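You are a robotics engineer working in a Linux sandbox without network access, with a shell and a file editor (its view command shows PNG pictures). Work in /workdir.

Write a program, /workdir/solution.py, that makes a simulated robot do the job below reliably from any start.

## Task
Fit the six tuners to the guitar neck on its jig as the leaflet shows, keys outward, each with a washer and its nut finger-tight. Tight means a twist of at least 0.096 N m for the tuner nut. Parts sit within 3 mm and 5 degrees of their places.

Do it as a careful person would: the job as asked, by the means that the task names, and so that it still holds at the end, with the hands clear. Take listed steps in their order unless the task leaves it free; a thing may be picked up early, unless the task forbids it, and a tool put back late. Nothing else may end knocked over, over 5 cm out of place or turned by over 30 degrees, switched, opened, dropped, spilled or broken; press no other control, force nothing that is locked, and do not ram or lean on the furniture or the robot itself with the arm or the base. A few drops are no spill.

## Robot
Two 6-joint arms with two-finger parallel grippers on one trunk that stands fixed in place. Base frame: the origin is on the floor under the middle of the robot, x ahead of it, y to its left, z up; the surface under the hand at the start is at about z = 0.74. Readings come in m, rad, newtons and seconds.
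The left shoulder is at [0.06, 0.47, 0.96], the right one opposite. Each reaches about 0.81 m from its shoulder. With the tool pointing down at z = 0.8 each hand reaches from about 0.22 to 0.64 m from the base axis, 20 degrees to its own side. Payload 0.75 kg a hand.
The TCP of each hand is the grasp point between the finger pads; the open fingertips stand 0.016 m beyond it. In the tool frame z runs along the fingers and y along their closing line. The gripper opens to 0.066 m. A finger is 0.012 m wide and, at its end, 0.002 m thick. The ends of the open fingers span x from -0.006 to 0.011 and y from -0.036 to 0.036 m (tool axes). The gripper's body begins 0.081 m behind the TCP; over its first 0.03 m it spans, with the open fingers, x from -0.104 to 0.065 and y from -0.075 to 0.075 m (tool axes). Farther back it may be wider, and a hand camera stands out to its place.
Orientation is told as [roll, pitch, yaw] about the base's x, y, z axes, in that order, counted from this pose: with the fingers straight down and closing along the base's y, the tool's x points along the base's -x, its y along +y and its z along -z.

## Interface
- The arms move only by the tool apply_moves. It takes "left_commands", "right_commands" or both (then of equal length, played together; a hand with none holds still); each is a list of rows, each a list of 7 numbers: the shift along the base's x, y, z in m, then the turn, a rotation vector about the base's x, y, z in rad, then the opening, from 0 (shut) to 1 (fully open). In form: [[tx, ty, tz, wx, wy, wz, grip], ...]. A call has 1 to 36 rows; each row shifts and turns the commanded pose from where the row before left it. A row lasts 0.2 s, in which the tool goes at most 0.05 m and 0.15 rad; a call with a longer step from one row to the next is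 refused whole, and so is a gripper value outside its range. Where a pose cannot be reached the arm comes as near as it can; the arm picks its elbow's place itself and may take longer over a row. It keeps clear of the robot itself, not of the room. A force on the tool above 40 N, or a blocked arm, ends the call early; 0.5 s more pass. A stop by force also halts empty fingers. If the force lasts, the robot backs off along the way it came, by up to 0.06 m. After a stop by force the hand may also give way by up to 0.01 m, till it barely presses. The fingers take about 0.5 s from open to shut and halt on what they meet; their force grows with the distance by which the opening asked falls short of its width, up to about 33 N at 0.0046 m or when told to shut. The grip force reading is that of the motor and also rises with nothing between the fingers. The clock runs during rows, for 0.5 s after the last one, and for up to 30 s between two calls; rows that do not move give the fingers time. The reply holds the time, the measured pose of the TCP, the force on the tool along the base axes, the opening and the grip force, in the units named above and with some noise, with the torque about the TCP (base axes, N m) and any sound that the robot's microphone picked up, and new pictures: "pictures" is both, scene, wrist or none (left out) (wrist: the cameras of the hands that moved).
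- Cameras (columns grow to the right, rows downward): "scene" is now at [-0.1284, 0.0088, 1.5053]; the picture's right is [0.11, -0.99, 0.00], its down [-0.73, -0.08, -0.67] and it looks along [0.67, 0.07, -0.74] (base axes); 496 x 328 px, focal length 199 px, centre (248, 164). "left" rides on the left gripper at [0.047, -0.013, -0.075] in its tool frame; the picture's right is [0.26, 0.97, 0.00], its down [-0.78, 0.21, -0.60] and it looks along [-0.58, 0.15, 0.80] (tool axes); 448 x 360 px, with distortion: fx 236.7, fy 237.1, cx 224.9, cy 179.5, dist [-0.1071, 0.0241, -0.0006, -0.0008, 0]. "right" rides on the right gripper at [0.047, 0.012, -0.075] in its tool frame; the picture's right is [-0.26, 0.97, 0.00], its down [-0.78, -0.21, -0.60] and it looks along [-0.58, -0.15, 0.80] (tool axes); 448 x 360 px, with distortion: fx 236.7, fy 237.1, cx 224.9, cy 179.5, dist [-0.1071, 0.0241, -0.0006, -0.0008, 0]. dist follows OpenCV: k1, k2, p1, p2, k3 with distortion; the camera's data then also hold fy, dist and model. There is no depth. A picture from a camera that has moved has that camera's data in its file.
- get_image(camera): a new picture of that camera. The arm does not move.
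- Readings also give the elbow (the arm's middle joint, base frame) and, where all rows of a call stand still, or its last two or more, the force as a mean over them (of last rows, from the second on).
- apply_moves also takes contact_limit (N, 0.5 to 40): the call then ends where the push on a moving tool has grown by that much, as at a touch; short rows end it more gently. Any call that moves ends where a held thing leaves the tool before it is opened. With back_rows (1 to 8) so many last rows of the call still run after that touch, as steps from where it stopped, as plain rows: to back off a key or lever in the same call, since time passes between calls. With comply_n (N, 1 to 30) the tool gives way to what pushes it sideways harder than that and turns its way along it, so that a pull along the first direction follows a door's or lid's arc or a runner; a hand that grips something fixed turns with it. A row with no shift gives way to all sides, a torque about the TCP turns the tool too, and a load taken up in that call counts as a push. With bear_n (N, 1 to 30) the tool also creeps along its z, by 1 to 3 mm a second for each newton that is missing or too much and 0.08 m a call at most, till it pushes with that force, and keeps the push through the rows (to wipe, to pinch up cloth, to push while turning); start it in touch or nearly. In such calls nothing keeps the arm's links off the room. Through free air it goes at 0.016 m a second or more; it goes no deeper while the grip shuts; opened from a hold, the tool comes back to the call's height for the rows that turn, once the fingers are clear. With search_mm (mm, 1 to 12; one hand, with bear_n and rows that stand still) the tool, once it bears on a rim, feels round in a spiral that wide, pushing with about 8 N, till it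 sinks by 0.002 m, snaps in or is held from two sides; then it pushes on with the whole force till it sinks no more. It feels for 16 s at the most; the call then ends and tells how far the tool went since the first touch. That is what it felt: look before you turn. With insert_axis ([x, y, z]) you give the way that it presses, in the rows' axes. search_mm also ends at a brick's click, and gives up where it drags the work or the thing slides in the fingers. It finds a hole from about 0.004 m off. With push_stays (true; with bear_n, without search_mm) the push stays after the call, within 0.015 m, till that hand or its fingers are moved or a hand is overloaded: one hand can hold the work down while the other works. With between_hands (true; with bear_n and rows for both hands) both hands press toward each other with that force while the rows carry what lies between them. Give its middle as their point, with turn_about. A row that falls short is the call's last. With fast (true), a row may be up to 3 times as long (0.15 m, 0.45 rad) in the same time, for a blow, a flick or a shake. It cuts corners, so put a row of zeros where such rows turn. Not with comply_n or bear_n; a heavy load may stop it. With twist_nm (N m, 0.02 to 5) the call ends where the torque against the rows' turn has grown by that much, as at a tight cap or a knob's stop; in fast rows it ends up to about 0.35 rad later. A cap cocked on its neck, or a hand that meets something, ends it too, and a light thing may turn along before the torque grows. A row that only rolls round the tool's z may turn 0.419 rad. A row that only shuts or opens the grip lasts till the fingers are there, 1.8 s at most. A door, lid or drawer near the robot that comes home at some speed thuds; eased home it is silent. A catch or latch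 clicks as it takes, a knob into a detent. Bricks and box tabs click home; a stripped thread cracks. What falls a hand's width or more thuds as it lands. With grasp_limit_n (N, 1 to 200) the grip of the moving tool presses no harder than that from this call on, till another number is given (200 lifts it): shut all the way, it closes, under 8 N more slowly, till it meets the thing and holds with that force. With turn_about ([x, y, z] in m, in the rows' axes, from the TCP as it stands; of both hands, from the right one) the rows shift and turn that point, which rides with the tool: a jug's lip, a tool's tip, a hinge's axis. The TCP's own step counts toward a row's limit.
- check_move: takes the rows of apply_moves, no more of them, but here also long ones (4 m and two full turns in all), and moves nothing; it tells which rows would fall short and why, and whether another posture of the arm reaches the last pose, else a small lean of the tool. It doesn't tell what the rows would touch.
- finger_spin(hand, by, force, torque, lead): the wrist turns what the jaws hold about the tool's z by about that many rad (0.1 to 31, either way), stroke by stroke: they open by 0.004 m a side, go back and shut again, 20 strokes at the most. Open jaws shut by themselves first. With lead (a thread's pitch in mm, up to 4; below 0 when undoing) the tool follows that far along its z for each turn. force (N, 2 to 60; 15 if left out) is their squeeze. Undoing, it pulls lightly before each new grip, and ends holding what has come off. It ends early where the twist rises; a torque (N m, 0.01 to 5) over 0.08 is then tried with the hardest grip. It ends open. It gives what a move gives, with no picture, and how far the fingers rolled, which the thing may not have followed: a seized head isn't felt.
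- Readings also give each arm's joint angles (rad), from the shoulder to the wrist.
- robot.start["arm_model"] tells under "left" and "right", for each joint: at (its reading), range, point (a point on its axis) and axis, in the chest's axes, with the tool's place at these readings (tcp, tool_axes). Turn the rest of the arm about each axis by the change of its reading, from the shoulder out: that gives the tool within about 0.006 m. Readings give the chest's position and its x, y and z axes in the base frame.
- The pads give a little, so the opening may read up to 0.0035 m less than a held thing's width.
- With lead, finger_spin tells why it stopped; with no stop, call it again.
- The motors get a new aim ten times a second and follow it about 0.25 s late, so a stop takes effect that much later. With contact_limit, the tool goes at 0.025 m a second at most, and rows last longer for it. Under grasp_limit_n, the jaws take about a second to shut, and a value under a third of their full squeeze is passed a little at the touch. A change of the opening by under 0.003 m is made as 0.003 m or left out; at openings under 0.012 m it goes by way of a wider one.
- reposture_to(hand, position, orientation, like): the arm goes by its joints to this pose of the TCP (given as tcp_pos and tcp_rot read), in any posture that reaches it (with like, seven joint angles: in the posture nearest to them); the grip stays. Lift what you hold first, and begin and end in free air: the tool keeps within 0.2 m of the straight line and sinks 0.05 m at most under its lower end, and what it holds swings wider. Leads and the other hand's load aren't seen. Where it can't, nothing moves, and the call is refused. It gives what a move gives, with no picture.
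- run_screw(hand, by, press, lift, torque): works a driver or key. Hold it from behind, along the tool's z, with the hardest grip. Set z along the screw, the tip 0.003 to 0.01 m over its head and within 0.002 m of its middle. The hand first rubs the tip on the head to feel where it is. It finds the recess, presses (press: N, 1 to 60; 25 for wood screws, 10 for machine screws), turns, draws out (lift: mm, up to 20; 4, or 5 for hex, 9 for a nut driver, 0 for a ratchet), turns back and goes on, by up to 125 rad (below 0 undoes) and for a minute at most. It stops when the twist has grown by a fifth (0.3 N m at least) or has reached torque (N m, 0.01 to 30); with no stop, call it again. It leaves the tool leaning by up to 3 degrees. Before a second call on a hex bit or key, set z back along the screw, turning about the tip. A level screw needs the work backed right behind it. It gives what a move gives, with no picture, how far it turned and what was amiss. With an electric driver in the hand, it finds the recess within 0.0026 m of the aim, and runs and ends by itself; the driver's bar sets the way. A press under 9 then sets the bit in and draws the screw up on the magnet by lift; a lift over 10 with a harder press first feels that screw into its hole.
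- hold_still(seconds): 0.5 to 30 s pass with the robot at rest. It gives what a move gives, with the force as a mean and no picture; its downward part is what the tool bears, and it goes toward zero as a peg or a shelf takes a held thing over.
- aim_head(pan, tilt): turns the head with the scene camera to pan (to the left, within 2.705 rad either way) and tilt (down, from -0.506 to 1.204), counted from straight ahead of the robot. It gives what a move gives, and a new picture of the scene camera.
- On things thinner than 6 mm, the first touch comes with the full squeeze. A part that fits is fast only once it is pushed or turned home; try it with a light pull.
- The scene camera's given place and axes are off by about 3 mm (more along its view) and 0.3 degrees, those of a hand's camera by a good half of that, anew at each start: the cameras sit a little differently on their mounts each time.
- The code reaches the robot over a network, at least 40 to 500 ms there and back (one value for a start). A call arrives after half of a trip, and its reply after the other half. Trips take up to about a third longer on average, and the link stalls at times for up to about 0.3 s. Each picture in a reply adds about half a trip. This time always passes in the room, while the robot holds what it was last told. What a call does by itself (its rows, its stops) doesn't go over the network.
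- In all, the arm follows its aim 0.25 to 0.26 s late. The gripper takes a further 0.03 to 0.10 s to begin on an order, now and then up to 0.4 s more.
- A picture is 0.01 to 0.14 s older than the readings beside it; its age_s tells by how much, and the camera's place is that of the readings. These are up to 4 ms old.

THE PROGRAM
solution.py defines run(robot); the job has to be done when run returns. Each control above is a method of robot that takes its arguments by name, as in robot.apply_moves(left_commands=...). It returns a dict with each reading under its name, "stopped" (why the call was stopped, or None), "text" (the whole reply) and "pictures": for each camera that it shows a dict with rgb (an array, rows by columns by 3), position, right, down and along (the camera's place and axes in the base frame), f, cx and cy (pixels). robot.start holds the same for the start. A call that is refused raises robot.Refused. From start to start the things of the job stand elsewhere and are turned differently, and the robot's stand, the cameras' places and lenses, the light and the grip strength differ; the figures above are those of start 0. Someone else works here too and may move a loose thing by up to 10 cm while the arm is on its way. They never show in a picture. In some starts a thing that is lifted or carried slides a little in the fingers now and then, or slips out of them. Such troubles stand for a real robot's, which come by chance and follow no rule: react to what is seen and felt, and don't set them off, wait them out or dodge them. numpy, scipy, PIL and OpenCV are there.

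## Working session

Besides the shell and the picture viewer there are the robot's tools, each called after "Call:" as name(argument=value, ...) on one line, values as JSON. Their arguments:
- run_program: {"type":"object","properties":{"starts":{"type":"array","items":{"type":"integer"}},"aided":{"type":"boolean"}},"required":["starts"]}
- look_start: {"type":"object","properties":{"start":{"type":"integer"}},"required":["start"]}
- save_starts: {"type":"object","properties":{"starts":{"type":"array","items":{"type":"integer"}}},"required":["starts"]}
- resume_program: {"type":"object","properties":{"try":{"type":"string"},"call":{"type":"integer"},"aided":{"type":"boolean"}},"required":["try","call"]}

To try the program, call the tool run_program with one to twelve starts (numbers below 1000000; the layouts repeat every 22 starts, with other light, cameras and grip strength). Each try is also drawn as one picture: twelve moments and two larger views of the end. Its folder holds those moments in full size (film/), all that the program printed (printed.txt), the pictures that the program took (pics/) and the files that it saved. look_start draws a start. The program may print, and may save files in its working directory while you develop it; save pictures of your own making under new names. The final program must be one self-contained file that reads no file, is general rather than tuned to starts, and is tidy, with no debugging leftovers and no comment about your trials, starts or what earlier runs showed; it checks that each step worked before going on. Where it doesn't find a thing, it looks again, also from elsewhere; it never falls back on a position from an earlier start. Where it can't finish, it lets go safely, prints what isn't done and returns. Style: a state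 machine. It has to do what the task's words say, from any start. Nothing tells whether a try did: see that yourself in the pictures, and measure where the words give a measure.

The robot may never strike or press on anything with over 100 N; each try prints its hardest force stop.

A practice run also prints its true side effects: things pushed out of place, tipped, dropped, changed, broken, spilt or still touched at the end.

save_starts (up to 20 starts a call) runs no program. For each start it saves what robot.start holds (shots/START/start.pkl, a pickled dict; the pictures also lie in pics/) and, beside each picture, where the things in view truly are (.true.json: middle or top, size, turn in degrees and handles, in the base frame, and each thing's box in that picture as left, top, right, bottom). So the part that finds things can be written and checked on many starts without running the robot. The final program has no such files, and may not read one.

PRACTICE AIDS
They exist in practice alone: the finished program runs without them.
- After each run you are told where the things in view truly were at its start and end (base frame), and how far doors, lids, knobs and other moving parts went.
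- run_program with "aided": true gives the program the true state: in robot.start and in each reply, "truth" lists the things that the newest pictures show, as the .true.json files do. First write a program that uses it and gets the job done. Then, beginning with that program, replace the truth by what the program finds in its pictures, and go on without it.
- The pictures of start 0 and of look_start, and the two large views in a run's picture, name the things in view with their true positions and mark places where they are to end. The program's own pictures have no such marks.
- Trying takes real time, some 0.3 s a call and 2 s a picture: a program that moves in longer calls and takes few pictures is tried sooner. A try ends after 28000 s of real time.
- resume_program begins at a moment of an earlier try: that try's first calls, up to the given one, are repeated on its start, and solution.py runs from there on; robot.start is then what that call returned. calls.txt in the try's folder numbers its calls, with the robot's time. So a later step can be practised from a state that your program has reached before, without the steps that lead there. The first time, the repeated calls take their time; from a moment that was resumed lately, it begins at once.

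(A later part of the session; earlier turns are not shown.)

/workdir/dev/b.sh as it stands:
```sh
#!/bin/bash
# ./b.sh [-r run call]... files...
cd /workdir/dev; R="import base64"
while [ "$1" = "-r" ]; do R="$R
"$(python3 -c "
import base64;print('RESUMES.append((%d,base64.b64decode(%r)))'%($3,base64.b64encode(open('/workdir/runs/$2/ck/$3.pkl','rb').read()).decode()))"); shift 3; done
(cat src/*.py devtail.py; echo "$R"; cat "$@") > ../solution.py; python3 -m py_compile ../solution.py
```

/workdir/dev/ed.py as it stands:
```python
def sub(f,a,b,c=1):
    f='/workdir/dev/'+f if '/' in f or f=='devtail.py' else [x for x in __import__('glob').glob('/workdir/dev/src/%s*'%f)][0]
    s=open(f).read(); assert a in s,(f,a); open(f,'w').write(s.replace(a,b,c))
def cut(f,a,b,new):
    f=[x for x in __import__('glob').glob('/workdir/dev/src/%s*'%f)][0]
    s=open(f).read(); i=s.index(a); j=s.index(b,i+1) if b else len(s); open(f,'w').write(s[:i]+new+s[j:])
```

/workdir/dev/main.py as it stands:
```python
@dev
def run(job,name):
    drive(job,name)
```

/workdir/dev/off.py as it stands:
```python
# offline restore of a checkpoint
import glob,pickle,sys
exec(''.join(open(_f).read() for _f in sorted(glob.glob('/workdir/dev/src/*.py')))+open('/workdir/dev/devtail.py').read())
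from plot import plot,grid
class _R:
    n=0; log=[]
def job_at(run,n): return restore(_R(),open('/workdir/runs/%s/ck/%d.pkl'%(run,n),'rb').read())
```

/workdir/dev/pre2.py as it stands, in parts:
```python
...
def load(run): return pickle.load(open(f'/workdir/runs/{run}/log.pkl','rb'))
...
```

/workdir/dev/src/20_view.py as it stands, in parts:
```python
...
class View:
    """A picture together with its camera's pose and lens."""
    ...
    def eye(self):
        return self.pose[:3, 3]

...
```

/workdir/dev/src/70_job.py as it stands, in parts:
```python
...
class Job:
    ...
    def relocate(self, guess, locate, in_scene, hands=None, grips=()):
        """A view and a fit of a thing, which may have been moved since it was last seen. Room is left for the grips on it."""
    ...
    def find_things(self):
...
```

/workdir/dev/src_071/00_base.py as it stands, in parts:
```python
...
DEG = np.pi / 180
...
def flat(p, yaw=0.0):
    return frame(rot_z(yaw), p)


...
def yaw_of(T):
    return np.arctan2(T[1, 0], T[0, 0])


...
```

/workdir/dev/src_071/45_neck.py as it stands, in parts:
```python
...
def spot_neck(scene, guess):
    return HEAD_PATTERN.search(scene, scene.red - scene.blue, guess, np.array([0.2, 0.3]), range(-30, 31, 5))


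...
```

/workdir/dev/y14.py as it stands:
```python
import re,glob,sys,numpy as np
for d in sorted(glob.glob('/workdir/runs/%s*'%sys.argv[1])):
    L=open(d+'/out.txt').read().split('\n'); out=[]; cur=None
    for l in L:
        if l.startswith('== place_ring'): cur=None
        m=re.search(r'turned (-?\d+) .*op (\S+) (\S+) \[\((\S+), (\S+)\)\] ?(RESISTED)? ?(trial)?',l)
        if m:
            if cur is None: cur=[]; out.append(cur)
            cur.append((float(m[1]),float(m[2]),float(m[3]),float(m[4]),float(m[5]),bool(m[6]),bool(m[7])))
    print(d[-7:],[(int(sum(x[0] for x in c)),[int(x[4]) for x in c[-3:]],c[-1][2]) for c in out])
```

Call:
resume_program(try="071_start147", call=1049, aided=true)

```text
start 147: the program ran to its end; ended at 1722 s after 100 calls; force stops 0; side effects: none; picture: runs/073_start147/film.png
truly, at the start (base frame, m): guitar neck middle [0.36, 0.385, 0.754], turned -99.0 degrees; tuner middle [0.425, -0.136, 0.762], turned -111.0 degrees; fibre washer middle [0.529, -0.101, 0.761], turned -90.0 degrees; tuner middle [0.427, -0.206, 0.762], turned -158.0 degrees; fibre washer middle [0.563, -0.101, 0.761], turned -90.0 degrees; tuner middle [0.279, -0.049, 0.762], turned 142.0 degrees; fibre washer middle [0.597, -0.101, 0.761], turned -90.0 degrees; tuner middle [0.574, -0.027, 0.762], turned -25.0 degrees; fibre washer middle [0.529, -0.135, 0.761], turned -90.0 degrees; tuner middle [0.347, -0.166, 0.762], turned 58.0 degrees; fibre washer middle [0.563, -0.135, 0.761], turned -90.0 degrees; tuner middle [0.682, -0.239, 0.762], turned 74.0 degrees; fibre washer middle [0.597, -0.135, 0.761], turned -90.0 degrees; tuner nut middle [0.529, -0.169, 0.763], turned -90.0 degrees; tuner nut middle [0.563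, -0.169, 0.763], turned -90.0 degrees; tuner nut middle [0.597, -0.169, 0.763], turned -90.0 degrees
truly, at the end (base frame, m): guitar neck middle [0.494, 0.297, 0.778], turned -90.0 degrees; tuner middle [0.454, 0.104, 0.774], turned -90.0 degrees; fibre washer middle [0.518, 0.104, 0.779], turned -119.0 degrees; tuner middle [0.533, 0.028, 0.774], turned 90.0 degrees; fibre washer middle [0.519, 0.028, 0.779], turned -74.0 degrees; tuner middle [0.532, 0.066, 0.774], turned 89.0 degrees; fibre washer middle [0.469, 0.104, 0.779], turned -55.0 degrees; tuner middle [0.533, 0.104, 0.774], turned 90.0 degrees; fibre washer middle [0.518, 0.066, 0.779], turned -116.0 degrees; tuner nut middle [0.519, 0.104, 0.789], turned 50.0 degrees; peg board middle [0.559, -0.149, 0.752], turned -90.0 degrees; tuner leaflet middle [0.769, 0.263, 0.873], turned -93.0 degrees
```

```bash
cd /workdir/dev; cat ../runs/073*/out.txt | cut -c1-200 | head -90
```

```text
== search_ring [1049]
  posts 149 0.57 [-0.27  1.03 -0.3 ]
washer 1.00
tilted 40 0.83 [526.2   38.13 787.21] 70 49 [0.22]
tilted 41 0.85 [525.77  37.34 784.94] 90 49 [0.21]
out of reach [523.7   34.96 784.96]
relocate 1.0 [-0.1  -0.49 -0.61] 0.11062489892639585
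tilted 43 0.9 [522.05  32.92 784.71] 90 -131 [0.23]
tilted 42 0.88 [525.64  37.65 786.16] 78 50 [0.27]
found nut [524.13  35.29 784.73] False True
== choose_ring [1060]
relocate 1.0 [-0.36  0.38 -0.2 ] 0.04501077338373853
plan nut 0 right [524.13  35.29] lean 0 yaws 49 70 cost 1.23 flat [300.   -33.33]
== pick_ring [1062]
  shut 3 [0.09 1.22 3.03] op 15.8 [([0.526, 0.038, 0.785], 89)]
  lifted [ 0.18 -0.43  8.57] op 15.6 [([0.525, 0.038, 0.794], 91)] [0.752]
== set_ring_down [1071]
    down 4 [-0.92 -0.2   8.15] 0
== choose_ring [1079]
== search_ring [1079]
  posts 243 0.6 [-0.04  0.44 -0.14]
washer 1.00
tilted 17 0.35 [524.07 117.23 787.45] 42 109 [-0.01]
relocate 1.0 [ 0.52  0.81 -0.57] 0.08151776533591991
loose nut 0.96 [302.74 -30.59 746.3 ]
found nut [302.57 -29.6  746.3 ] False False
== choose_ring [1087]
relocate 1.0 [-0.55  0.81 -0.96] -0.2525727180542146
plan nut 0 left [302.57 -29.6 ] lean -12 yaws -61 320 cost 1.08 flat 
== pick_ring [1089]
near 76 0.97 [ 1.02 -0.94 -0.01] [ 0.05 -0.42 -3.6 ]
    down 4 [ 0.5  -1.48 -0.29] 2
    down 3 [ 1.16 -2.27  0.02] 2
    down 4 [ 1.02 -2.21 -0.06] 2
  shut 24 [-1.41 -0.73  3.21] op 13.6 [([0.307, -0.028, 0.744], 180)]
  lifted [0.42 0.74 7.98] op 13.6 [([0.307, -0.028, 0.752], 178)] [0.752]
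== place_ring [1120]
in hand 40 0.82 [-1.08 -0.03 -0.7 ] [ 0.38  0.06 -0.15] []
  posts 86 0.53 [ 0.23  0.45 -0.39]
in hand 44 0.9 [ 0.08 -0.03 -0.21] [0.05 0.36 0.21] []
  posts 81 0.53 [ 0.07  0.39 -0.19]
== thread_ring [1129]
  settled [0.3  0.02 0.01]
  down to [-0.47  0.58  1.42] op 13.6
== plan_strokes [1146]
strokes left lean -14.999999999999998 from 255.0 span 129.99999999999997 cost 0.75 0.03
== check_nut [1147]
  posts 135 0.59 [-0.    0.52 -0.81]
nut 65 0.92 [ 0.28 -0.08 39.8 ] 1 expected 40.2 [([0.519, 0.104, 0.789], 180)]
```

```bash
cd /workdir/dev; cat > p.py <<'E'
from ed import *
sub('45',"scene.red - scene.blue, guess, np.array","scene.red - scene.blue, flat(guess[:3, 3]), np.array")
E
python3 p.py; cat > ab3.py <<'E'
from off import *
from pre2 import load
L=load('071_start143'); p=[l[2]['pictures']['scene'] for l in L[:8] if l[0]=='aim_head'][0]
class R:
    n=0;log=[]
job,_=job_at('071_start143',28)
job.overview=lambda pan=0: View(p)
job.find_things(); print(job.room.neck[:3,3],yaw_of(job.room.neck)/DEG)
seen=[]
job.look_at=lambda t,*a,**k: seen.append(t.round(3))
class F: share=0.2; pose=np.eye(4)
try: job.relocate(job.room.board,lambda v,g:F,spot_neck)
except Trouble as e: print(e,seen)
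E
python3 ab3.py 2>&1 | grep -v ^relocate; rm -rf src_074; cp -r src src_074; ./b.sh main.py
```

```text
scores 0.8033552169799805 0.9417465925216675 0.5320073962211609 0.767782986164093
[ 0.25 -0.13  0.76] 5.0
the neck or the peg board is no longer to be found [array([ 0.47, -0.25,  0.75]), array([ 0.41, -0.04,  0.75]), array([ 0.25, -0.14,  0.75]), array([ 0.47, -0.26,  0.75]), array([0.39, 0.07, 0.75]), array([ 0.36, -0.05,  0.75])]
```

Call:
run_program(starts=[154,155,156,157,162,165,167,169,170,171,174,175], aided=true)

```text
start 154: the program ran to its end; ended at 3259 s after 2261 calls; force stops 0; side effects: none; picture: runs/074_start154/film.png
truly, at the start (base frame, m): guitar neck middle [0.379, 0.163, 0.754], turned -88.0 degrees; tuner middle [0.489, -0.468, 0.762], turned -85.0 degrees; tuner middle [0.569, -0.462, 0.762], turned 33.0 degrees; fibre washer middle [0.616, -0.27, 0.761], turned -91.0 degrees; tuner middle [0.502, -0.208, 0.762], turned -17.0 degrees; fibre washer middle [0.65, -0.271, 0.761], turned -91.0 degrees; tuner middle [0.483, -0.285, 0.762], turned 69.0 degrees; fibre washer middle [0.581, -0.303, 0.761], turned -91.0 degrees; tuner middle [0.4, -0.276, 0.762], turned 143.0 degrees; fibre washer middle [0.615, -0.304, 0.761], turned -91.0 degrees; tuner middle [0.72, -0.256, 0.762], turned 58.0 degrees; fibre washer middle [0.649, -0.305, 0.761], turned -91.0 degrees; tuner nut middle [0.58, -0.337, 0.763], turned -91.0 degrees; tuner nut middle [0.614, -0.338, 0.763], turned -91.0 degrees; tuner nut middle [0.648, -0.339, 0.763], turned -91.0 degrees; tuner nut middle [0.579, -0.371, 0.763], turned -91.0 degrees
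truly, at the end (base frame, m): guitar neck middle [0.543, 0.147, 0.778], turned -90.0 degrees; peg board middle [0.613, -0.321, 0.752], turned -92.0 degrees

start 155: the program ran to its end; ended at 3256 s after 2025 calls; force stops 0; side effects: none; picture: runs/074_start155/film.png
truly, at the start (base frame, m): guitar neck middle [0.348, 0.151, 0.754], turned -93.0 degrees; tuner middle [0.307, -0.289, 0.762], turned 9.0 degrees; tuner middle [0.409, -0.438, 0.762], turned 70.0 degrees; tuner middle [0.365, -0.317, 0.762], turned 168.0 degrees; tuner middle [0.434, -0.366, 0.762], turned -119.0 degrees; tuner middle [0.588, -0.389, 0.762], turned 11.0 degrees; tuner nut middle [0.599, -0.252, 0.763], turned -91.0 degrees; tuner nut middle [0.598, -0.286, 0.763], turned -91.0 degrees
truly, at the end (base frame, m): guitar neck middle [0.493, 0.197, 0.778], turned -90.0 degrees; tuner middle [0.453, -0.072, 0.774], turned -92.0 degrees; fibre washer middle [0.468, 0.005, 0.779], turned -11.0 degrees; tuner middle [0.453, 0.004, 0.774], turned -91.0 degrees; tuner middle [0.453, -0.034, 0.774], turned -91.0 degrees; fibre washer middle [0.517, 0.005, 0.779], turned -18.0 degrees; tuner middle [0.532, 0.004, 0.774], turned 90.0 degrees; fibre washer middle [0.468, -0.034, 0.779], turned -87.0 degrees; tuner middle [0.533, -0.034, 0.774], turned 89.0 degrees; fibre washer middle [0.468, -0.072, 0.779], turned -96.0 degrees; fibre washer middle [0.518, -0.034, 0.779], turned -161.0 degrees; tuner nut middle [0.468, -0.034, 0.783], turned -101.0 degrees; tuner nut middle [0.468, 0.004, 0.783], turned -40.0 degrees; tuner nut middle [0.518, 0.004, 0.783], turned -67.0 degrees; tuner nut middle [0.468, -0.072, 0.783], turned -100.0 degrees; tuner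 nut middle [0.518, -0.034, 0.783], turned -99.0 degrees

start 156: the program ran to its end; ended at 3559 s after 1797 calls; force stops 0; side effects: none; picture: runs/074_start156/film.png
truly, at the start (base frame, m): guitar neck middle [0.283, 0.322, 0.754], turned -92.0 degrees; tuner middle [0.403, -0.177, 0.762], turned 25.0 degrees; fibre washer middle [0.486, -0.033, 0.761], turned -91.0 degrees; tuner middle [0.564, -0.24, 0.762], turned -36.0 degrees; fibre washer middle [0.52, -0.033, 0.761], turned -91.0 degrees; tuner middle [0.282, -0.197, 0.762], turned -92.0 degrees; fibre washer middle [0.554, -0.033, 0.761], turned -91.0 degrees; tuner middle [0.386, -0.044, 0.762], turned -172.0 degrees; fibre washer middle [0.485, -0.067, 0.761], turned -91.0 degrees; tuner middle [0.301, -0.072, 0.762], turned -109.0 degrees; fibre washer middle [0.519, -0.067, 0.761], turned -91.0 degrees; tuner middle [0.681, -0.141, 0.762], turned 30.0 degrees; fibre washer middle [0.553, -0.067, 0.761], turned -91.0 degrees; tuner nut middle [0.485, -0.101, 0.763], turned -91.0 degrees; tuner nut middle [0.519, -0.101, 0.763], turned -91.0 degrees; tuner nut middle [0.553, -0.101, 0.763], turned -91.0 degrees
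truly, at the end (base frame, m): guitar neck middle [0.444, 0.346, 0.778], turned -90.0 degrees; tuner middle [0.404, 0.116, 0.774], turned -91.0 degrees; tuner middle [0.482, 0.077, 0.774], turned 89.0 degrees; fibre washer middle [0.418, 0.154, 0.779], turned 163.0 degrees; fibre washer middle [0.468, 0.077, 0.779], turned -121.0 degrees; tuner middle [0.404, 0.154, 0.774], turned -90.0 degrees; fibre washer middle [0.468, 0.154, 0.779], turned 173.0 degrees; tuner middle [0.482, 0.153, 0.774], turned 88.0 degrees; fibre washer middle [0.418, 0.078, 0.779], turned -141.0 degrees; tuner middle [0.404, 0.078, 0.774], turned -90.0 degrees; fibre washer middle [0.418, 0.115, 0.779], turned -140.0 degrees; tuner nut middle [0.468, 0.154, 0.783], turned 174.0 degrees; tuner nut middle [0.468, 0.078, 0.783], turned -96.0 degrees; tuner nut middle [0.418, 0.078, 0.783], turned -140.0 degrees; tuner nut middle [0.418, 0.116, 0.783], turned -87.0 degrees; tuner nut middle [0.418, 0.154, 0.783], turned -62.0 degrees

start 157: the program ran to its end; ended at 3842 s after 2163 calls; force stops 0; side effects: none; picture: runs/074_start157/film.png
truly, at the start (base frame, m): guitar neck middle [0.329, 0.247, 0.754], turned -87.0 degrees; tuner middle [0.5, -0.215, 0.762], turned -131.0 degrees; fibre washer middle [0.624, -0.213, 0.761], turned -119.0 degrees; tuner middle [0.37, -0.218, 0.762], turned -21.0 degrees; fibre washer middle [0.653, -0.229, 0.761], turned -119.0 degrees; tuner middle [0.341, -0.141, 0.762], turned 159.0 degrees; fibre washer middle [0.683, -0.246, 0.761], turned -119.0 degrees; tuner middle [0.393, -0.29, 0.762], turned -32.0 degrees; fibre washer middle [0.607, -0.243, 0.761], turned -119.0 degrees; tuner middle [0.483, -0.365,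 0.762], turned -168.0 degrees; fibre washer middle [0.637, -0.259, 0.761], turned -119.0 degrees; tuner middle [0.422, -0.395, 0.762], turned -156.0 degrees; fibre washer middle [0.667, -0.276, 0.761], turned -119.0 degrees; tuner nut middle [0.591, -0.272, 0.763], turned -119.0 degrees; tuner nut middle [0.62, -0.289, 0.763], turned -119.0 degrees; tuner nut middle [0.65, -0.305, 0.763], turned -119.0 degrees
truly, at the end (base frame, m): guitar neck middle [0.493, 0.197, 0.778], turned -90.0 degrees; tuner middle [0.454, -0.072, 0.774], turned -90.0 degrees; fibre washer middle [0.468, -0.034, 0.779], turned -79.0 degrees; tuner middle [0.454, 0.004, 0.774], turned -92.0 degrees; fibre washer middle [0.518, -0.034, 0.779], turned -115.0 degrees; tuner middle [0.532, 0.004, 0.774], turned 90.0 degrees; fibre washer middle [0.518, 0.004, 0.779], turned -44.0 degrees; tuner middle [0.454, -0.034, 0.774], turned -91.0 degrees; fibre washer middle [0.469, -0.072, 0.779], turned -97.0 degrees; tuner middle [0.533, -0.073, 0.774], turned 89.0 degrees; tuner middle [0.533, -0.035, 0.774], turned 88.0 degrees; fibre washer middle [0.468, 0.004, 0.779], turned -113.0 degrees; tuner nut middle [0.468, -0.072, 0.783], turned -138.0 degrees; tuner nut middle [0.468, -0.034, 0.783], turned -130.0 degrees; tuner nut middle [0.518, 0.004, 0.783], turned 42.0 degrees; tuner nut middle [0.518, -0.034, 0.783], turned -160.0 degrees

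start 162: the program ran to its end; ended at 2738 s after 1443 calls; force stops 0; side effects: none; picture: runs/074_start162/film.png
truly, at the start (base frame, m): guitar neck middle [0.299, 0.324, 0.754], turned -96.0 degrees; tuner middle [0.348, -0.123, 0.762], turned 106.0 degrees; fibre washer middle [0.465, -0.078, 0.761], turned -103.0 degrees; tuner middle [0.584, -0.285, 0.762], turned 88.0 degrees; fibre washer middle [0.498, -0.086, 0.761], turned -103.0 degrees; tuner middle [0.695, -0.068, 0.762], turned 129.0 degrees; fibre washer middle [0.531, -0.093, 0.761], turned -103.0 degrees; tuner middle [0.695, -0.192, 0.762], turned -46.0 degrees; fibre washer middle [0.457, -0.111, 0.761], turned -103.0 degrees; tuner middle [0.498, -0.271, 0.762], turned 42.0 degrees; fibre washer middle [0.49, -0.119, 0.761], turned -103.0 degrees; tuner middle [0.572, -0.009, 0.762], turned 30.0 degrees; fibre washer middle [0.523, -0.127, 0.761], turned -103.0 degrees; tuner nut middle [0.449, -0.144, 0.763], turned -103.0 degrees; tuner nut middle [0.482, -0.152, 0.763], turned -103.0 degrees; tuner nut middle [0.515, -0.16, 0.763], turned -103.0 degrees
truly, at the end (base frame, m): guitar neck middle [0.442, 0.296, 0.778], turned -90.0 degrees; tuner middle [0.482, 0.103, 0.774], turned 88.0 degrees; fibre washer middle [0.468, 0.104, 0.779], turned 177.0 degrees; tuner middle [0.483, 0.065, 0.774], turned 89.0 degrees; fibre washer middle [0.418, 0.104, 0.779], turned -23.0 degrees; tuner middle [0.404, 0.028, 0.774], turned -90.0 degrees; fibre washer middle [0.468, 0.028, 0.779], turned -76.0 degrees; tuner middle [0.483, 0.028, 0.774], turned 90.0 degrees; tuner middle [0.403, 0.066, 0.774], turned -91.0 degrees; fibre washer middle [0.468, 0.066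, 0.779], turned -104.0 degrees; tuner middle [0.404, 0.104, 0.774], turned -92.0 degrees; fibre washer middle [0.418, 0.066, 0.779], turned -79.0 degrees; tuner nut middle [0.468, 0.104, 0.783], turned -57.0 degrees; tuner nut middle [0.418, 0.104, 0.783], turned 110.0 degrees; tuner nut middle [0.468, 0.066, 0.783], turned -52.0 degrees; tuner nut middle [0.468, 0.028, 0.783], turned -180.0 degrees

start 165: the program ran to its end; ended at 2845 s after 1632 calls; force stops 0; side effects: none; picture: runs/074_start165/film.png
truly, at the start (base frame, m): guitar neck middle [0.245, 0.094, 0.754], turned -98.0 degrees; tuner middle [0.335, -0.426, 0.762], turned 178.0 degrees; fibre washer middle [0.429, -0.201, 0.761], turned -90.0 degrees; tuner middle [0.551, -0.128, 0.762], turned -134.0 degrees; fibre washer middle [0.463, -0.201, 0.761], turned -90.0 degrees; tuner middle [0.363, -0.215, 0.762], turned 15.0 degrees; tuner middle [0.673, -0.192, 0.762], turned -118.0 degrees; fibre washer middle [0.429, -0.235, 0.761], turned -90.0 degrees; tuner middle [0.565, -0.288, 0.762], turned 39.0 degrees; fibre washer middle [0.463, -0.235, 0.761], turned -90.0 degrees; tuner middle [0.322, -0.356, 0.762], turned -79.0 degrees; fibre washer middle [0.497, -0.235, 0.761], turned -90.0 degrees; tuner nut middle [0.429, -0.269, 0.763], turned -90.0 degrees; tuner nut middle [0.463, -0.269, 0.763], turned -90.0 degrees; tuner nut middle [0.497, -0.269, 0.763], turned -90.0 degrees; tuner nut middle [0.429, -0.303, 0.763], turned -90.0 degrees
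truly, at the end (base frame, m): guitar neck middle [0.393, 0.197, 0.778], turned -90.0 degrees; tuner middle [0.433, -0.034, 0.774], turned 89.0 degrees; fibre washer middle [0.368, 0.004, 0.779], turned 66.0 degrees; tuner middle [0.354, -0.034, 0.774], turned -90.0 degrees; fibre washer middle [0.368, -0.034, 0.779], turned 160.0 degrees; tuner middle [0.354, 0.004, 0.774], turned -92.0 degrees; fibre washer middle [0.368, -0.072, 0.779], turned -173.0 degrees; tuner middle [0.354, -0.072, 0.774], turned -91.0 degrees; fibre washer middle [0.419, -0.034, 0.779], turned 142.0 degrees; fibre washer middle [0.418, 0.004, 0.779], turned 104.0 degrees; tuner middle [0.432, 0.004, 0.774], turned 88.0 degrees; fibre washer middle [0.418, -0.072, 0.779], turned 125.0 degrees; tuner nut middle [0.418, -0.072, 0.783], turned 75.0 degrees; tuner nut middle [0.418, -0.034, 0.783], turned 94.0 degrees; tuner nut middle [0.368, -0.034, 0.783], turned 162.0 degrees; tuner nut middle [0.418, 0.004, 0.783], turned 127.0 degrees

start 167: the program ran to its end; ended at 1907 s after 1000 calls; force stops 0; side effects: none; picture: runs/074_start167/film.png
truly, at the start (base frame, m): guitar neck middle [0.374, 0.273, 0.754], turned -89.0 degrees; tuner middle [0.448, -0.324, 0.762], turned 145.0 degrees; tuner middle [0.356, -0.085, 0.762], turned 128.0 degrees; fibre washer middle [0.576, -0.141, 0.761], turned -106.0 degrees; tuner middle [0.381, -0.15, 0.762], turned 68.0 degrees; fibre washer middle [0.609, -0.151, 0.761], turned -106.0 degrees; tuner middle [0.45, 0.142, 0.762], turned 178.0 degrees; fibre washer middle [0.534, -0.165, 0.761], turned -106.0 degrees; tuner middle [0.627, 0.165, 0.762], turned -152.0 degrees; fibre washer middle [0.566, -0.174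, 0.761], turned -106.0 degrees; tuner middle [0.653, -0.324, 0.762], turned -23.0 degrees; fibre washer middle [0.599, -0.184, 0.761], turned -106.0 degrees; tuner nut middle [0.524, -0.197, 0.763], turned -106.0 degrees; tuner nut middle [0.557, -0.207, 0.763], turned -106.0 degrees; tuner nut middle [0.59, -0.216, 0.763], turned -106.0 degrees; tuner nut middle [0.515, -0.23, 0.763], turned -106.0 degrees
truly, at the end (base frame, m): guitar neck middle [0.543, 0.246, 0.778], turned -90.0 degrees; tuner middle [0.582, 0.015, 0.774], turned 90.0 degrees; fibre washer middle [0.517, -0.022, 0.779], turned -96.0 degrees; tuner middle [0.583, -0.022, 0.774], turned 90.0 degrees; fibre washer middle [0.568, 0.015, 0.779], turned -118.0 degrees; tuner middle [0.503, 0.016, 0.774], turned -90.0 degrees; fibre washer middle [0.362, -0.004, 0.741], turned -158.0 degrees; tuner middle [0.583, 0.053, 0.774], turned 90.0 degrees; fibre washer middle [0.568, -0.022, 0.779], turned -115.0 degrees; tuner middle [0.504, 0.054, 0.774], turned -90.0 degrees; fibre washer middle [0.518, 0.016, 0.779], turned -115.0 degrees; tuner middle [0.503, -0.022, 0.774], turned -90.0 degrees; fibre washer middle [0.518, 0.054, 0.779], turned -118.0 degrees; tuner nut middle [0.588, -0.217, 0.763], turned -106.0 degrees; tuner nut middle [0.578, -0.249, 0.763], turned -106.0 degrees

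start 169: the program ran to its end; ended at 3898 s after 2404 calls; force stops 0; side effects: none; picture: runs/074_start169/film.png
truly, at the start (base frame, m): guitar neck middle [0.36, 0.385, 0.754], turned -99.0 degrees; tuner middle [0.425, -0.136, 0.762], turned -111.0 degrees; fibre washer middle [0.529, -0.101, 0.761], turned -90.0 degrees; tuner middle [0.427, -0.206, 0.762], turned -158.0 degrees; fibre washer middle [0.563, -0.101, 0.761], turned -90.0 degrees; tuner middle [0.279, -0.049, 0.762], turned 142.0 degrees; fibre washer middle [0.597, -0.101, 0.761], turned -90.0 degrees; tuner middle [0.574, -0.027, 0.762], turned -25.0 degrees; fibre washer middle [0.529, -0.135, 0.761], turned -90.0 degrees; tuner middle [0.347, -0.166, 0.762], turned 58.0 degrees; fibre washer middle [0.563, -0.135, 0.761], turned -90.0 degrees; tuner middle [0.682, -0.239, 0.762], turned 74.0 degrees; fibre washer middle [0.597, -0.135, 0.761], turned -90.0 degrees; tuner nut middle [0.529, -0.169, 0.763], turned -90.0 degrees; tuner nut middle [0.563, -0.169, 0.763], turned -90.0 degrees; tuner nut middle [0.597, -0.169, 0.763], turned -90.0 degrees
truly, at the end (base frame, m): guitar neck middle [0.492, 0.296, 0.778], turned -90.0 degrees; tuner middle [0.454, 0.066, 0.774], turned -92.0 degrees; fibre washer middle [0.518, 0.104, 0.779], turned -158.0 degrees; tuner middle [0.532, 0.103, 0.774], turned 88.0 degrees; fibre washer middle [0.518, 0.066, 0.779], turned -18.0 degrees; tuner middle [0.454, 0.028, 0.774], turned -91.0 degrees; fibre washer middle [0.468, 0.066, 0.779], turned -109.0 degrees; tuner middle [0.454, 0.104, 0.774], turned -90.0 degrees; fibre washer middle [0.468, 0.103, 0.779], turned -120.0 degrees; tuner middle [0.532, 0.065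, 0.774], turned 88.0 degrees; fibre washer middle [0.468, 0.027, 0.779], turned -134.0 degrees; tuner nut middle [0.468, 0.028, 0.783], turned -147.0 degrees; tuner nut middle [0.468, 0.104, 0.783], turned -78.0 degrees; tuner nut middle [0.518, 0.104, 0.783], turned -62.0 degrees; tuner nut middle [0.468, 0.066, 0.783], turned -45.0 degrees

start 170: the program ran to its end; ended at 3405 s after 2287 calls; force stops 0; side effects: none; picture: runs/074_start170/film.png
truly, at the start (base frame, m): guitar neck middle [0.346, 0.233, 0.754], turned -94.0 degrees; tuner middle [0.617, 0.016, 0.762], turned 4.0 degrees; fibre washer middle [0.587, -0.229, 0.761], turned -102.0 degrees; tuner middle [0.443, -0.303, 0.762], turned -16.0 degrees; fibre washer middle [0.62, -0.236, 0.761], turned -102.0 degrees; tuner middle [0.392, -0.331, 0.762], turned 8.0 degrees; fibre washer middle [0.653, -0.243, 0.761], turned -102.0 degrees; tuner middle [0.364, -0.169, 0.762], turned -151.0 degrees; fibre washer middle [0.58, -0.262, 0.761], turned -102.0 degrees; tuner middle [0.424, -0.244, 0.762], turned -73.0 degrees; fibre washer middle [0.613, -0.269, 0.761], turned -102.0 degrees; tuner middle [0.609, -0.101, 0.762], turned -40.0 degrees; fibre washer middle [0.646, -0.276, 0.761], turned -102.0 degrees; tuner nut middle [0.573, -0.295, 0.763], turned -102.0 degrees; tuner nut middle [0.606, -0.302, 0.763], turned -102.0 degrees; tuner nut middle [0.64, -0.309, 0.763], turned -102.0 degrees
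truly, at the end (base frame, m): guitar neck middle [0.492, 0.197, 0.778], turned -90.0 degrees; tuner middle [0.454, -0.072, 0.774], turned -90.0 degrees; fibre washer middle [0.468, -0.034, 0.779], turned -89.0 degrees; tuner middle [0.454, 0.004, 0.774], turned -92.0 degrees; fibre washer middle [0.468, 0.004, 0.779], turned -64.0 degrees; tuner middle [0.533, -0.072, 0.774], turned 89.0 degrees; fibre washer middle [0.518, 0.004, 0.779], turned -25.0 degrees; tuner middle [0.533, -0.035, 0.774], turned 89.0 degrees; fibre washer middle [0.468, -0.072, 0.779], turned -113.0 degrees; tuner middle [0.532, 0.004, 0.774], turned 89.0 degrees; tuner middle [0.454, -0.034, 0.774], turned -91.0 degrees; fibre washer middle [0.518, -0.034, 0.779], turned -141.0 degrees; tuner nut middle [0.468, -0.072, 0.783], turned -170.0 degrees; tuner nut middle [0.468, -0.034, 0.783], turned -157.0 degrees; tuner nut middle [0.518, 0.004, 0.783], turned -78.0 degrees; tuner nut middle [0.468, 0.004, 0.783], turned -101.0 degrees

start 171: the program ran to its end; ended at 3300 s after 1534 calls; force stops 0; side effects: none; picture: runs/074_start171/film.png
truly, at the start (base frame, m): guitar neck middle [0.255, 0.304, 0.754], turned -92.0 degrees; tuner middle [0.229, -0.091, 0.762], turned -24.0 degrees; fibre washer middle [0.492, -0.133, 0.761], turned -107.0 degrees; tuner middle [0.319, -0.246, 0.762], turned -74.0 degrees; fibre washer middle [0.524, -0.143, 0.761], turned -107.0 degrees; tuner middle [0.282, -0.391, 0.762], turned -139.0 degrees; fibre washer middle [0.557, -0.153, 0.761], turned -107.0 degrees; tuner middle [0.325, -0.31, 0.762], turned 79.0 degrees; fibre washer middle [0.482, -0.165, 0.761], turned -107.0 degrees; tuner middle [0.55, -0.017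, 0.762], turned -45.0 degrees; fibre washer middle [0.514, -0.175, 0.761], turned -107.0 degrees; tuner middle [0.311, -0.136, 0.762], turned 121.0 degrees; fibre washer middle [0.547, -0.185, 0.761], turned -107.0 degrees; tuner nut middle [0.472, -0.198, 0.763], turned -107.0 degrees; tuner nut middle [0.504, -0.208, 0.763], turned -107.0 degrees; tuner nut middle [0.537, -0.218, 0.763], turned -107.0 degrees
truly, at the end (base frame, m): guitar neck middle [0.392, 0.246, 0.778], turned -90.0 degrees; tuner middle [0.354, 0.016, 0.774], turned -91.0 degrees; fibre washer middle [0.368, 0.016, 0.779], turned -67.0 degrees; tuner middle [0.433, 0.053, 0.774], turned 88.0 degrees; fibre washer middle [0.368, 0.054, 0.779], turned -91.0 degrees; tuner middle [0.432, 0.015, 0.774], turned 89.0 degrees; fibre washer middle [0.418, 0.016, 0.779], turned -72.0 degrees; tuner middle [0.433, -0.022, 0.774], turned 89.0 degrees; fibre washer middle [0.418, 0.054, 0.779], turned -173.0 degrees; tuner middle [0.354, 0.054, 0.774], turned -92.0 degrees; tuner nut middle [0.368, 0.016, 0.783], turned -122.0 degrees; tuner nut middle [0.418, 0.054, 0.783], turned 85.0 degrees; tuner nut middle [0.368, 0.054, 0.783], turned 74.0 degrees; tuner nut middle [0.418, 0.016, 0.783], turned 81.0 degrees; peg board middle [0.505, -0.193, 0.752], turned -106.0 degrees

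start 174: the program ran to its end; ended at 3038 s after 1692 calls; force stops 0; side effects: none; picture: runs/074_start174/film.png
truly, at the start (base frame, m): guitar neck middle [0.301, 0.278, 0.754], turned -95.0 degrees; tuner middle [0.39, -0.247, 0.762], turned -91.0 degrees; fibre washer middle [0.471, -0.106, 0.761], turned -93.0 degrees; tuner middle [0.541, 0.086, 0.762], turned 35.0 degrees; fibre washer middle [0.505, -0.108, 0.761], turned -93.0 degrees; tuner middle [0.311, -0.177, 0.762], turned -130.0 degrees; fibre washer middle [0.539, -0.11, 0.761], turned -93.0 degrees; tuner middle [0.605, -0.231, 0.762], turned -97.0 degrees; fibre washer middle [0.469, -0.14, 0.761], turned -93.0 degrees; tuner middle [0.233, -0.181, 0.762], turned 178.0 degrees; fibre washer middle [0.503, -0.142, 0.761], turned -93.0 degrees; tuner middle [0.648, -0.04, 0.762], turned -22.0 degrees; fibre washer middle [0.537, -0.144, 0.761], turned -93.0 degrees; tuner nut middle [0.468, -0.174, 0.763], turned -93.0 degrees; tuner nut middle [0.501, -0.176, 0.763], turned -93.0 degrees; tuner nut middle [0.535, -0.178, 0.763], turned -93.0 degrees
truly, at the end (base frame, m): guitar neck middle [0.442, 0.297, 0.778], turned -90.0 degrees; tuner middle [0.404, 0.066, 0.774], turned -90.0 degrees; fibre washer middle [0.468, 0.104, 0.779], turned -164.0 degrees; tuner middle [0.482, 0.104, 0.774], turned 90.0 degrees; fibre washer middle [0.468, 0.028, 0.779], turned -17.0 degrees; tuner middle [0.482, 0.028, 0.774], turned 90.0 degrees; fibre washer middle [0.418, 0.066, 0.779], turned -84.0 degrees; tuner middle [0.403, 0.104, 0.774], turned -91.0 degrees; fibre washer middle [0.418, 0.104, 0.779], turned -127.0 degrees; tuner middle [0.482, 0.066, 0.774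], turned 89.0 degrees; fibre washer middle [0.468, 0.066, 0.779], turned -110.0 degrees; tuner nut middle [0.468, 0.104, 0.783], turned -55.0 degrees; tuner nut middle [0.418, 0.104, 0.783], turned -44.0 degrees; tuner nut middle [0.468, 0.066, 0.783], turned -72.0 degrees; tuner nut middle [0.418, 0.066, 0.783], turned -117.0 degrees; tuner nut middle [0.468, 0.028, 0.783], turned -49.0 degrees

start 175: the program ran to its end; ended at 3479 s after 2056 calls; force stops 0; side effects: none; picture: runs/074_start175/film.png
truly, at the start (base frame, m): guitar neck middle [0.339, 0.352, 0.754], turned -99.0 degrees; tuner middle [0.428, -0.302, 0.762], turned -68.0 degrees; fibre washer middle [0.495, -0.113, 0.761], turned -83.0 degrees; tuner middle [0.682, -0.088, 0.762], turned 93.0 degrees; fibre washer middle [0.529, -0.109, 0.761], turned -83.0 degrees; tuner middle [0.323, -0.228, 0.762], turned 24.0 degrees; fibre washer middle [0.563, -0.105, 0.761], turned -83.0 degrees; tuner middle [0.294, -0.01, 0.762], turned -56.0 degrees; fibre washer middle [0.499, -0.147, 0.761], turned -83.0 degrees; tuner middle [0.397, -0.192, 0.762], turned 52.0 degrees; fibre washer middle [0.533, -0.143, 0.761], turned -83.0 degrees; tuner middle [0.372, -0.127, 0.762], turned 161.0 degrees; fibre washer middle [0.567, -0.139, 0.761], turned -83.0 degrees; tuner nut middle [0.503, -0.181, 0.763], turned -83.0 degrees; tuner nut middle [0.537, -0.177, 0.763], turned -83.0 degrees; tuner nut middle [0.571, -0.173, 0.763], turned -83.0 degrees
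truly, at the end (base frame, m): guitar neck middle [0.492, 0.297, 0.778], turned -90.0 degrees; tuner middle [0.533, 0.028, 0.774], turned 89.0 degrees; fibre washer middle [0.518, 0.104, 0.779], turned 58.0 degrees; tuner middle [0.453, 0.104, 0.774], turned -90.0 degrees; fibre washer middle [0.518, 0.028, 0.779], turned -55.0 degrees; tuner middle [0.533, 0.103, 0.774], turned 88.0 degrees; fibre washer middle [0.468, 0.104, 0.779], turned -119.0 degrees; tuner middle [0.533, 0.065, 0.774], turned 88.0 degrees; fibre washer middle [0.518, 0.066, 0.779], turned -139.0 degrees; tuner nut middle [0.468, 0.104, 0.783], turned 4.0 degrees; tuner nut middle [0.518, 0.028, 0.783], turned -103.0 degrees; tuner nut middle [0.518, 0.104, 0.783], turned -128.0 degrees; tuner nut middle [0.518, 0.066, 0.783], turned -129.0 degrees
```

```bash
cd /workdir/dev; for d in ../runs/074*; do echo "$(basename $d) $(grep -c '^==' $d/out.txt) $(tail -1 $d/out.txt) | $(grep -h 'Not \|Traceback' $d/out.txt | cut -c1-200) | $(grep -o '^== \(recover\|search_ring\|jog_post\|press_washer\|fetch_tuner\|look_again\|check_nut\|thread_ring\|pick_tuner\|pick_neck\)' $d/out.txt | sort | uniq -c | awk '{printf "%s=%s ",$3,$1}') SLIP=$(grep -c SLIP $d/out.txt)"; done
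```

```text
074_start154 534 == finish [2260] |  | check_nut=19 pick_neck=1 pick_tuner=9 thread_ring=12  SLIP=2
074_start155 474 == finish [2024] |  | check_nut=22 jog_post=1 pick_neck=1 pick_tuner=8 thread_ring=12  SLIP=4
074_start156 339 == finish [1796] |  | check_nut=19 pick_neck=1 pick_tuner=14 thread_ring=12  SLIP=0
074_start157 482 == finish [2162] |  | check_nut=22 jog_post=1 pick_neck=1 pick_tuner=8 thread_ring=12  SLIP=1
074_start162 314 == finish [1442] |  | check_nut=19 jog_post=1 pick_neck=1 pick_tuner=8 press_washer=1 thread_ring=12  SLIP=0
074_start165 361 == finish [1631] |  | check_nut=20 fetch_tuner=1 jog_post=5 pick_neck=2 pick_tuner=11 press_washer=1 thread_ring=12  SLIP=0
074_start167 153 == finish [999] | Not finished: a washer is lost, and look_again was tried too often. Still to be done: 0 tuners into their pockets, 1 washers, 6 nuts. | jog_post=2 look_again=3 pick_neck=1 pick_tuner=8 search_ring=11 thread_ring=5  SLIP=0
074_start169 467 == finish [2403] |  | check_nut=18 jog_post=2 pick_neck=1 pick_tuner=13 thread_ring=12  SLIP=1
074_start170 516 == finish [2286] |  | check_nut=23 fetch_tuner=1 pick_neck=1 pick_tuner=14 recover=1 thread_ring=12  SLIP=4
074_start171 326 == finish [1533] |  | check_nut=19 jog_post=4 pick_neck=1 pick_tuner=7 recover=1 search_ring=1 thread_ring=12  SLIP=0
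074_start174 332 == finish [1691] |  | check_nut=19 jog_post=5 pick_neck=1 pick_tuner=9 press_washer=1 thread_ring=12  SLIP=0
074_start175 471 == finish [2055] |  | check_nut=22 jog_post=2 pick_neck=1 pick_tuner=7 press_washer=1 search_ring=4 thread_ring=13  SLIP=2
```

```bash
cd /workdir/dev; grep -n "" ../runs/074_start167/out.txt | awk -F'[][]' '/^[0-9]+:==/{n=$2} n>=560' | grep -v "tilted\|posts\|relocate\|^[0-9]*:washer\|next_step\|in hand\|settled\|flat [0-9]" | cut -d: -f2- | cut -c1-150 | tail -95
```

```text
== pick_ring [560]
near 40 0.66 [ 0.68  0.5  -0.43] [-1.79  1.01 -5.21]
  shut 11 [ 0.13 -0.85  0.74] op 17.8 [([0.599, -0.184, 0.761], 1)]
  lifted [-0.75 -0.32  9.58] op 17.8 [([0.599, -0.184, 0.771], 2)] [0.752]
== place_ring [580]
== thread_ring [589]
  down to [0.38 0.05 0.94] op 17.8
== check_washer [603]
after 0 [([0.519, 0.054, 0.779], 0)] slant 43
== jog_post [605]
  pinch [0.44 0.82 1.92] op 5.0 [([0.517, -0.022, 0.779], 0), ([0.568, -0.022, 0.779], 0), ([0.518, 0.016, 0.779], 0), ([0.518, 0.054, 0.779], 0)]
== check_washer [613]
after 1 [([0.518, 0.054, 0.779], 0)] slant 40
== choose_ring [615]
plan washer 2 right [ 575.83 -140.39] lean -41 yaws 74 60 cost 4.62 peg 
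== pick_ring [617]
near 36 0.59 [ 0.77  0.25 -0.52] [-1.9   0.88 -2.45]
  shut 6 [-1.35  0.21 -1.24] op 17.7 [([0.575, -0.142, 0.761], 0)]
  lifted [-0.19 -0.51  7.62] op 17.7 [([0.575, -0.142, 0.769], 1)] [0.752]
== place_ring [629]
== thread_ring [643]
  down to [-0.07  0.58  0.09] op 17.7
== check_washer [649]
after 0 [([0.568, 0.015, 0.779], 0)] slant 45
== choose_ring [651]
plan washer 0 right [ 607.47 -149.76] lean 22 yaws -136 180 cost 2.92 peg [360.    -4.17]
== pick_ring [653]
near 42 0.69 [-0.05 -0.48 -0.46] [-0.04 -0.24  0.03]
  shut 10 [ 0.83  0.03 -1.31] op 16.5 [([0.608, -0.152, 0.761], 1)]
  lifted [-0.73  0.56  7.  ] op 16.4 [([0.607, -0.152, 0.768], 1)] [0.752]
== set_ring_down [670]
    down 8 [2.65 5.08 4.88] 4
== choose_ring [683]
plan washer 0 left [362.16   0.11] lean 22 yaws 106 130 cost 2.11 flat 
== pick_ring [683]
== put_ring_off [687]
== search_ring [687]
found washer [361.72  -1.95 741.6 ] False False
== choose_ring [694]
plan washer 0 left [361.72  -1.95] lean 22 yaws 105 130 cost 2.10 flat 
== pick_ring [694]
== put_ring_off [698]
== search_ring [698]
found washer [361.75  -1.72 741.6 ] False False
== choose_ring [705]
plan washer 0 left [361.75  -1.72] lean 22 yaws 105 130 cost 2.10 flat 
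== pick_ring [705]
== put_ring_off [709]
== search_ring [709]
== look_again [766]
== choose_ring [766]
== search_ring [766]
found washer [362.33  -2.14 741.6 ] False False
== choose_ring [774]
plan washer 0 left [362.33  -2.14] lean 22 yaws 105 130 cost 2.10 flat 
== pick_ring [774]
== put_ring_off [778]
== search_ring [778]
found washer [362.29  -2.22 741.6 ] False False
== choose_ring [785]
plan washer 0 left [362.29  -2.22] lean 22 yaws 105 130 cost 2.10 flat 
== pick_ring [785]
== put_ring_off [789]
== search_ring [789]
found washer [362.09  -1.99 741.6 ] False False
== choose_ring [796]
plan washer 0 left [362.09  -1.99] lean 22 yaws 105 130 cost 2.10 flat 
== pick_ring [796]
== put_ring_off [800]
== search_ring [800]
== look_again [857]
== choose_ring [857]
== search_ring [857]
found washer [361.31  -1.49 741.6 ] False False
== choose_ring [879]
plan washer 0 left [361.31  -1.49] lean 22 yaws 105 130 cost 2.11 flat 
== pick_ring [879]
== put_ring_off [883]
== search_ring [883]
found washer [360.94  -1.62 741.6 ] False False
== choose_ring [908]
plan washer 0 left [360.94  -1.62] lean 22 yaws 105 130 cost 2.11 flat 
== pick_ring [908]
== put_ring_off [912]
== search_ring [912]
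found washer [360.94  -1.52 741.6 ] False False
== choose_ring [933]
plan washer 0 left [360.94  -1.52] lean 22 yaws 105 130 cost 2.11 flat 
== pick_ring [933]
== put_ring_off [937]
== search_ring [937]
== look_again [999]
== give_up [999]
Not finished: a washer is lost, and look_again was tried too often. Still to be done: 0 tuners into their pockets, 1 washers, 6 nuts.
== finish [999]
```

```bash
cd /workdir/dev; python3 y14.py 074 | cut -c1-190; for s in 171 175; do grep -n "" ../runs/074_start$s/out.txt | grep -B6 -A7 "== search_ring" | grep -v "tilted\|posts\|relocate\|:washer\|next_step\|in hand" | cut -d: -f2- | cut -c1-150 | head -42; echo; done
```

```text
tart154 [(2231, [31, -94, -95], -0.09), (2200, [-54, -73, -74], -0.08), (2236, [-167, -177, -178], -0.04), (2226, [-29, -59, -62], -0.17), (10, [-86], -0.01), (2216, [-83, -108, -110], 0.0)]
tart155 [(2268, [-97, -98, -103], 0.26), (2204, [35, -40, -40], -0.06), (2218, [-47, -65, -67], -0.07)]
tart156 [(2208, [-95, -143, -143], 0.03), (2221, [11, -98, -98], 0.01), (2248, [-86, -87, -88], 0.01), (2221, [-140, 174, 174], -0.02), (2225, [-30, -75, -75], -0.08), (2221, [-140, -20, -62
tart157 [(2197, [-20, -134, -140], 0.03), (2205, [-109, -131, -133], -0.05), (2225, [-109, -110, -110], -0.11), (2216, [-85, -166, -172], -0.01), (2226, [-140, -159, -161], -0.05), (2225, [5
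tart162 [(2212, [0, -132, -134], -0.1), (2218, [-164, 180, 179], 0.08), (2220, [-40, -103, -105], -0.08), (2228, [66, -52, -53], -0.13), (2229, [91, -150, 113], 0.32), (2210, [21, -57, -57],
tart165 [(2205, [75, -3, -7], -0.13), (2197, [-173, 163, 160], -0.12), (2208, [-134, 95, 93], -0.16), (2222, [75, 75, 75], -0.07), (27, [127], 0.43)]
tart167 []
tart169 [(2213, [-80, -148, -148], -0.12), (2210, [10, -49, -83], 0.18), (2199, [65, -45, -46], -0.11), (2241, [21, -72, -79], -0.08), (2220, [-44, -68, -70], -0.08), (2210, [-15, -61, -62],
tart170 [(2236, [-170, -171, -171], -0.05), (2223, [-156, -157, -158], 0.33), (2280, [-66, -76, -78], 0.29)]
tart171 [(2231, [-19, -134, -135], -0.06), (2214, [-49, -123, -124], -0.04), (2186, [121, 107, 104], -0.03), (2195, [15, 136, 87], 0.39)]
tart174 [(2215, [-55, -154, -154], -0.04), (2201, [-24, -49, -50], -0.03), (2215, [-35, -118, -118], 0.0), (2221, [70, -72, -72], -0.02), (2220, [-43, -44, -45], -0.05), (2205, [30, -52, -55
tart175 [(2209, [96, -24, -102], 0.3), (2231, [-55, -76, -76], -0.04), (2247, [-103, -103, -104], -0.14), (2204, [81, 6, 4], -0.14), (2219, [-74, -126, -128], 0.33)]
   [447] apply_moves stopped: stopped in row 11 (right hand): the held thing left the tool; the commanded pose is now the measured one
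   [447] ['stopped in row 11 (right hand): the held thing left the tool; the commanded pose is now the measured one']
!! TROUBLE Lost a part slipped out of the fingers 447
== recover [447]
== choose_ring [451]
== search_ring [451]

  down to [ 0.13 -0.05 -0.35] op 17.6
== check_washer [594]
after 0 [([0.518, 0.066, 0.783], 26)] slant 41
flat 11 0.39 [ 0.93  0.05 27.6 ]
== search_ring [596]
plan washer 2 left [ 562.07 -145.53] lean -45 yaws -39 270 cost 0.47 peg 
== check_washer [600]
after 0 [([0.518, 0.066, 0.783], 26)] slant 46
--
  down to [-0.53  0.16 -0.09] op 17.6
== check_washer [673]
after 0 [([0.519, 0.107, 0.791], 65)] slant 48
flat 2 0.06 [ 0.03 -0.97 27.61]
== search_ring [675]
found washer [519.55 100.6  786.19] False True
== choose_ring [680]
plan washer 0 left [519.55 100.6 ] lean 0 yaws 62 300 cost 2.29 flat [330.    54.17]
== pick_ring [680]
  shut 3 [0.21 0.58 1.96] op 16.4 [([0.52, 0.106, 0.791], 65)]
  lifted [-0.44 -0.62  8.46] op 16.4 [([0.519, 0.106, 0.8], 65)] [0.752]
== set_ring_down [688]
    down 4 [-0.36  1.77  8.13] 0
== choose_ring [696]
== search_ring [696]
found washer [318.2   64.51 741.6 ] False False
== choose_ring [703]
plan washer 0 left [318.2   64.51] lean 12 yaws -60 170 cost 0.97 flat 
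== pick_ring [703]
    down 3 [ 0.35 -1.03 -0.11] 2
  shut 9 [-2.   -2.36  3.61] op 15.7 [([0.319, 0.067, 0.741], 0)]
== put_ring_off [719]
== search_ring [719]
found washer [322.5   67.46 741.6 ] False False
== choose_ring [726]
plan washer 0 left [322.5   67.46] lean 12 yaws -60 170 cost 0.98 flat 
```

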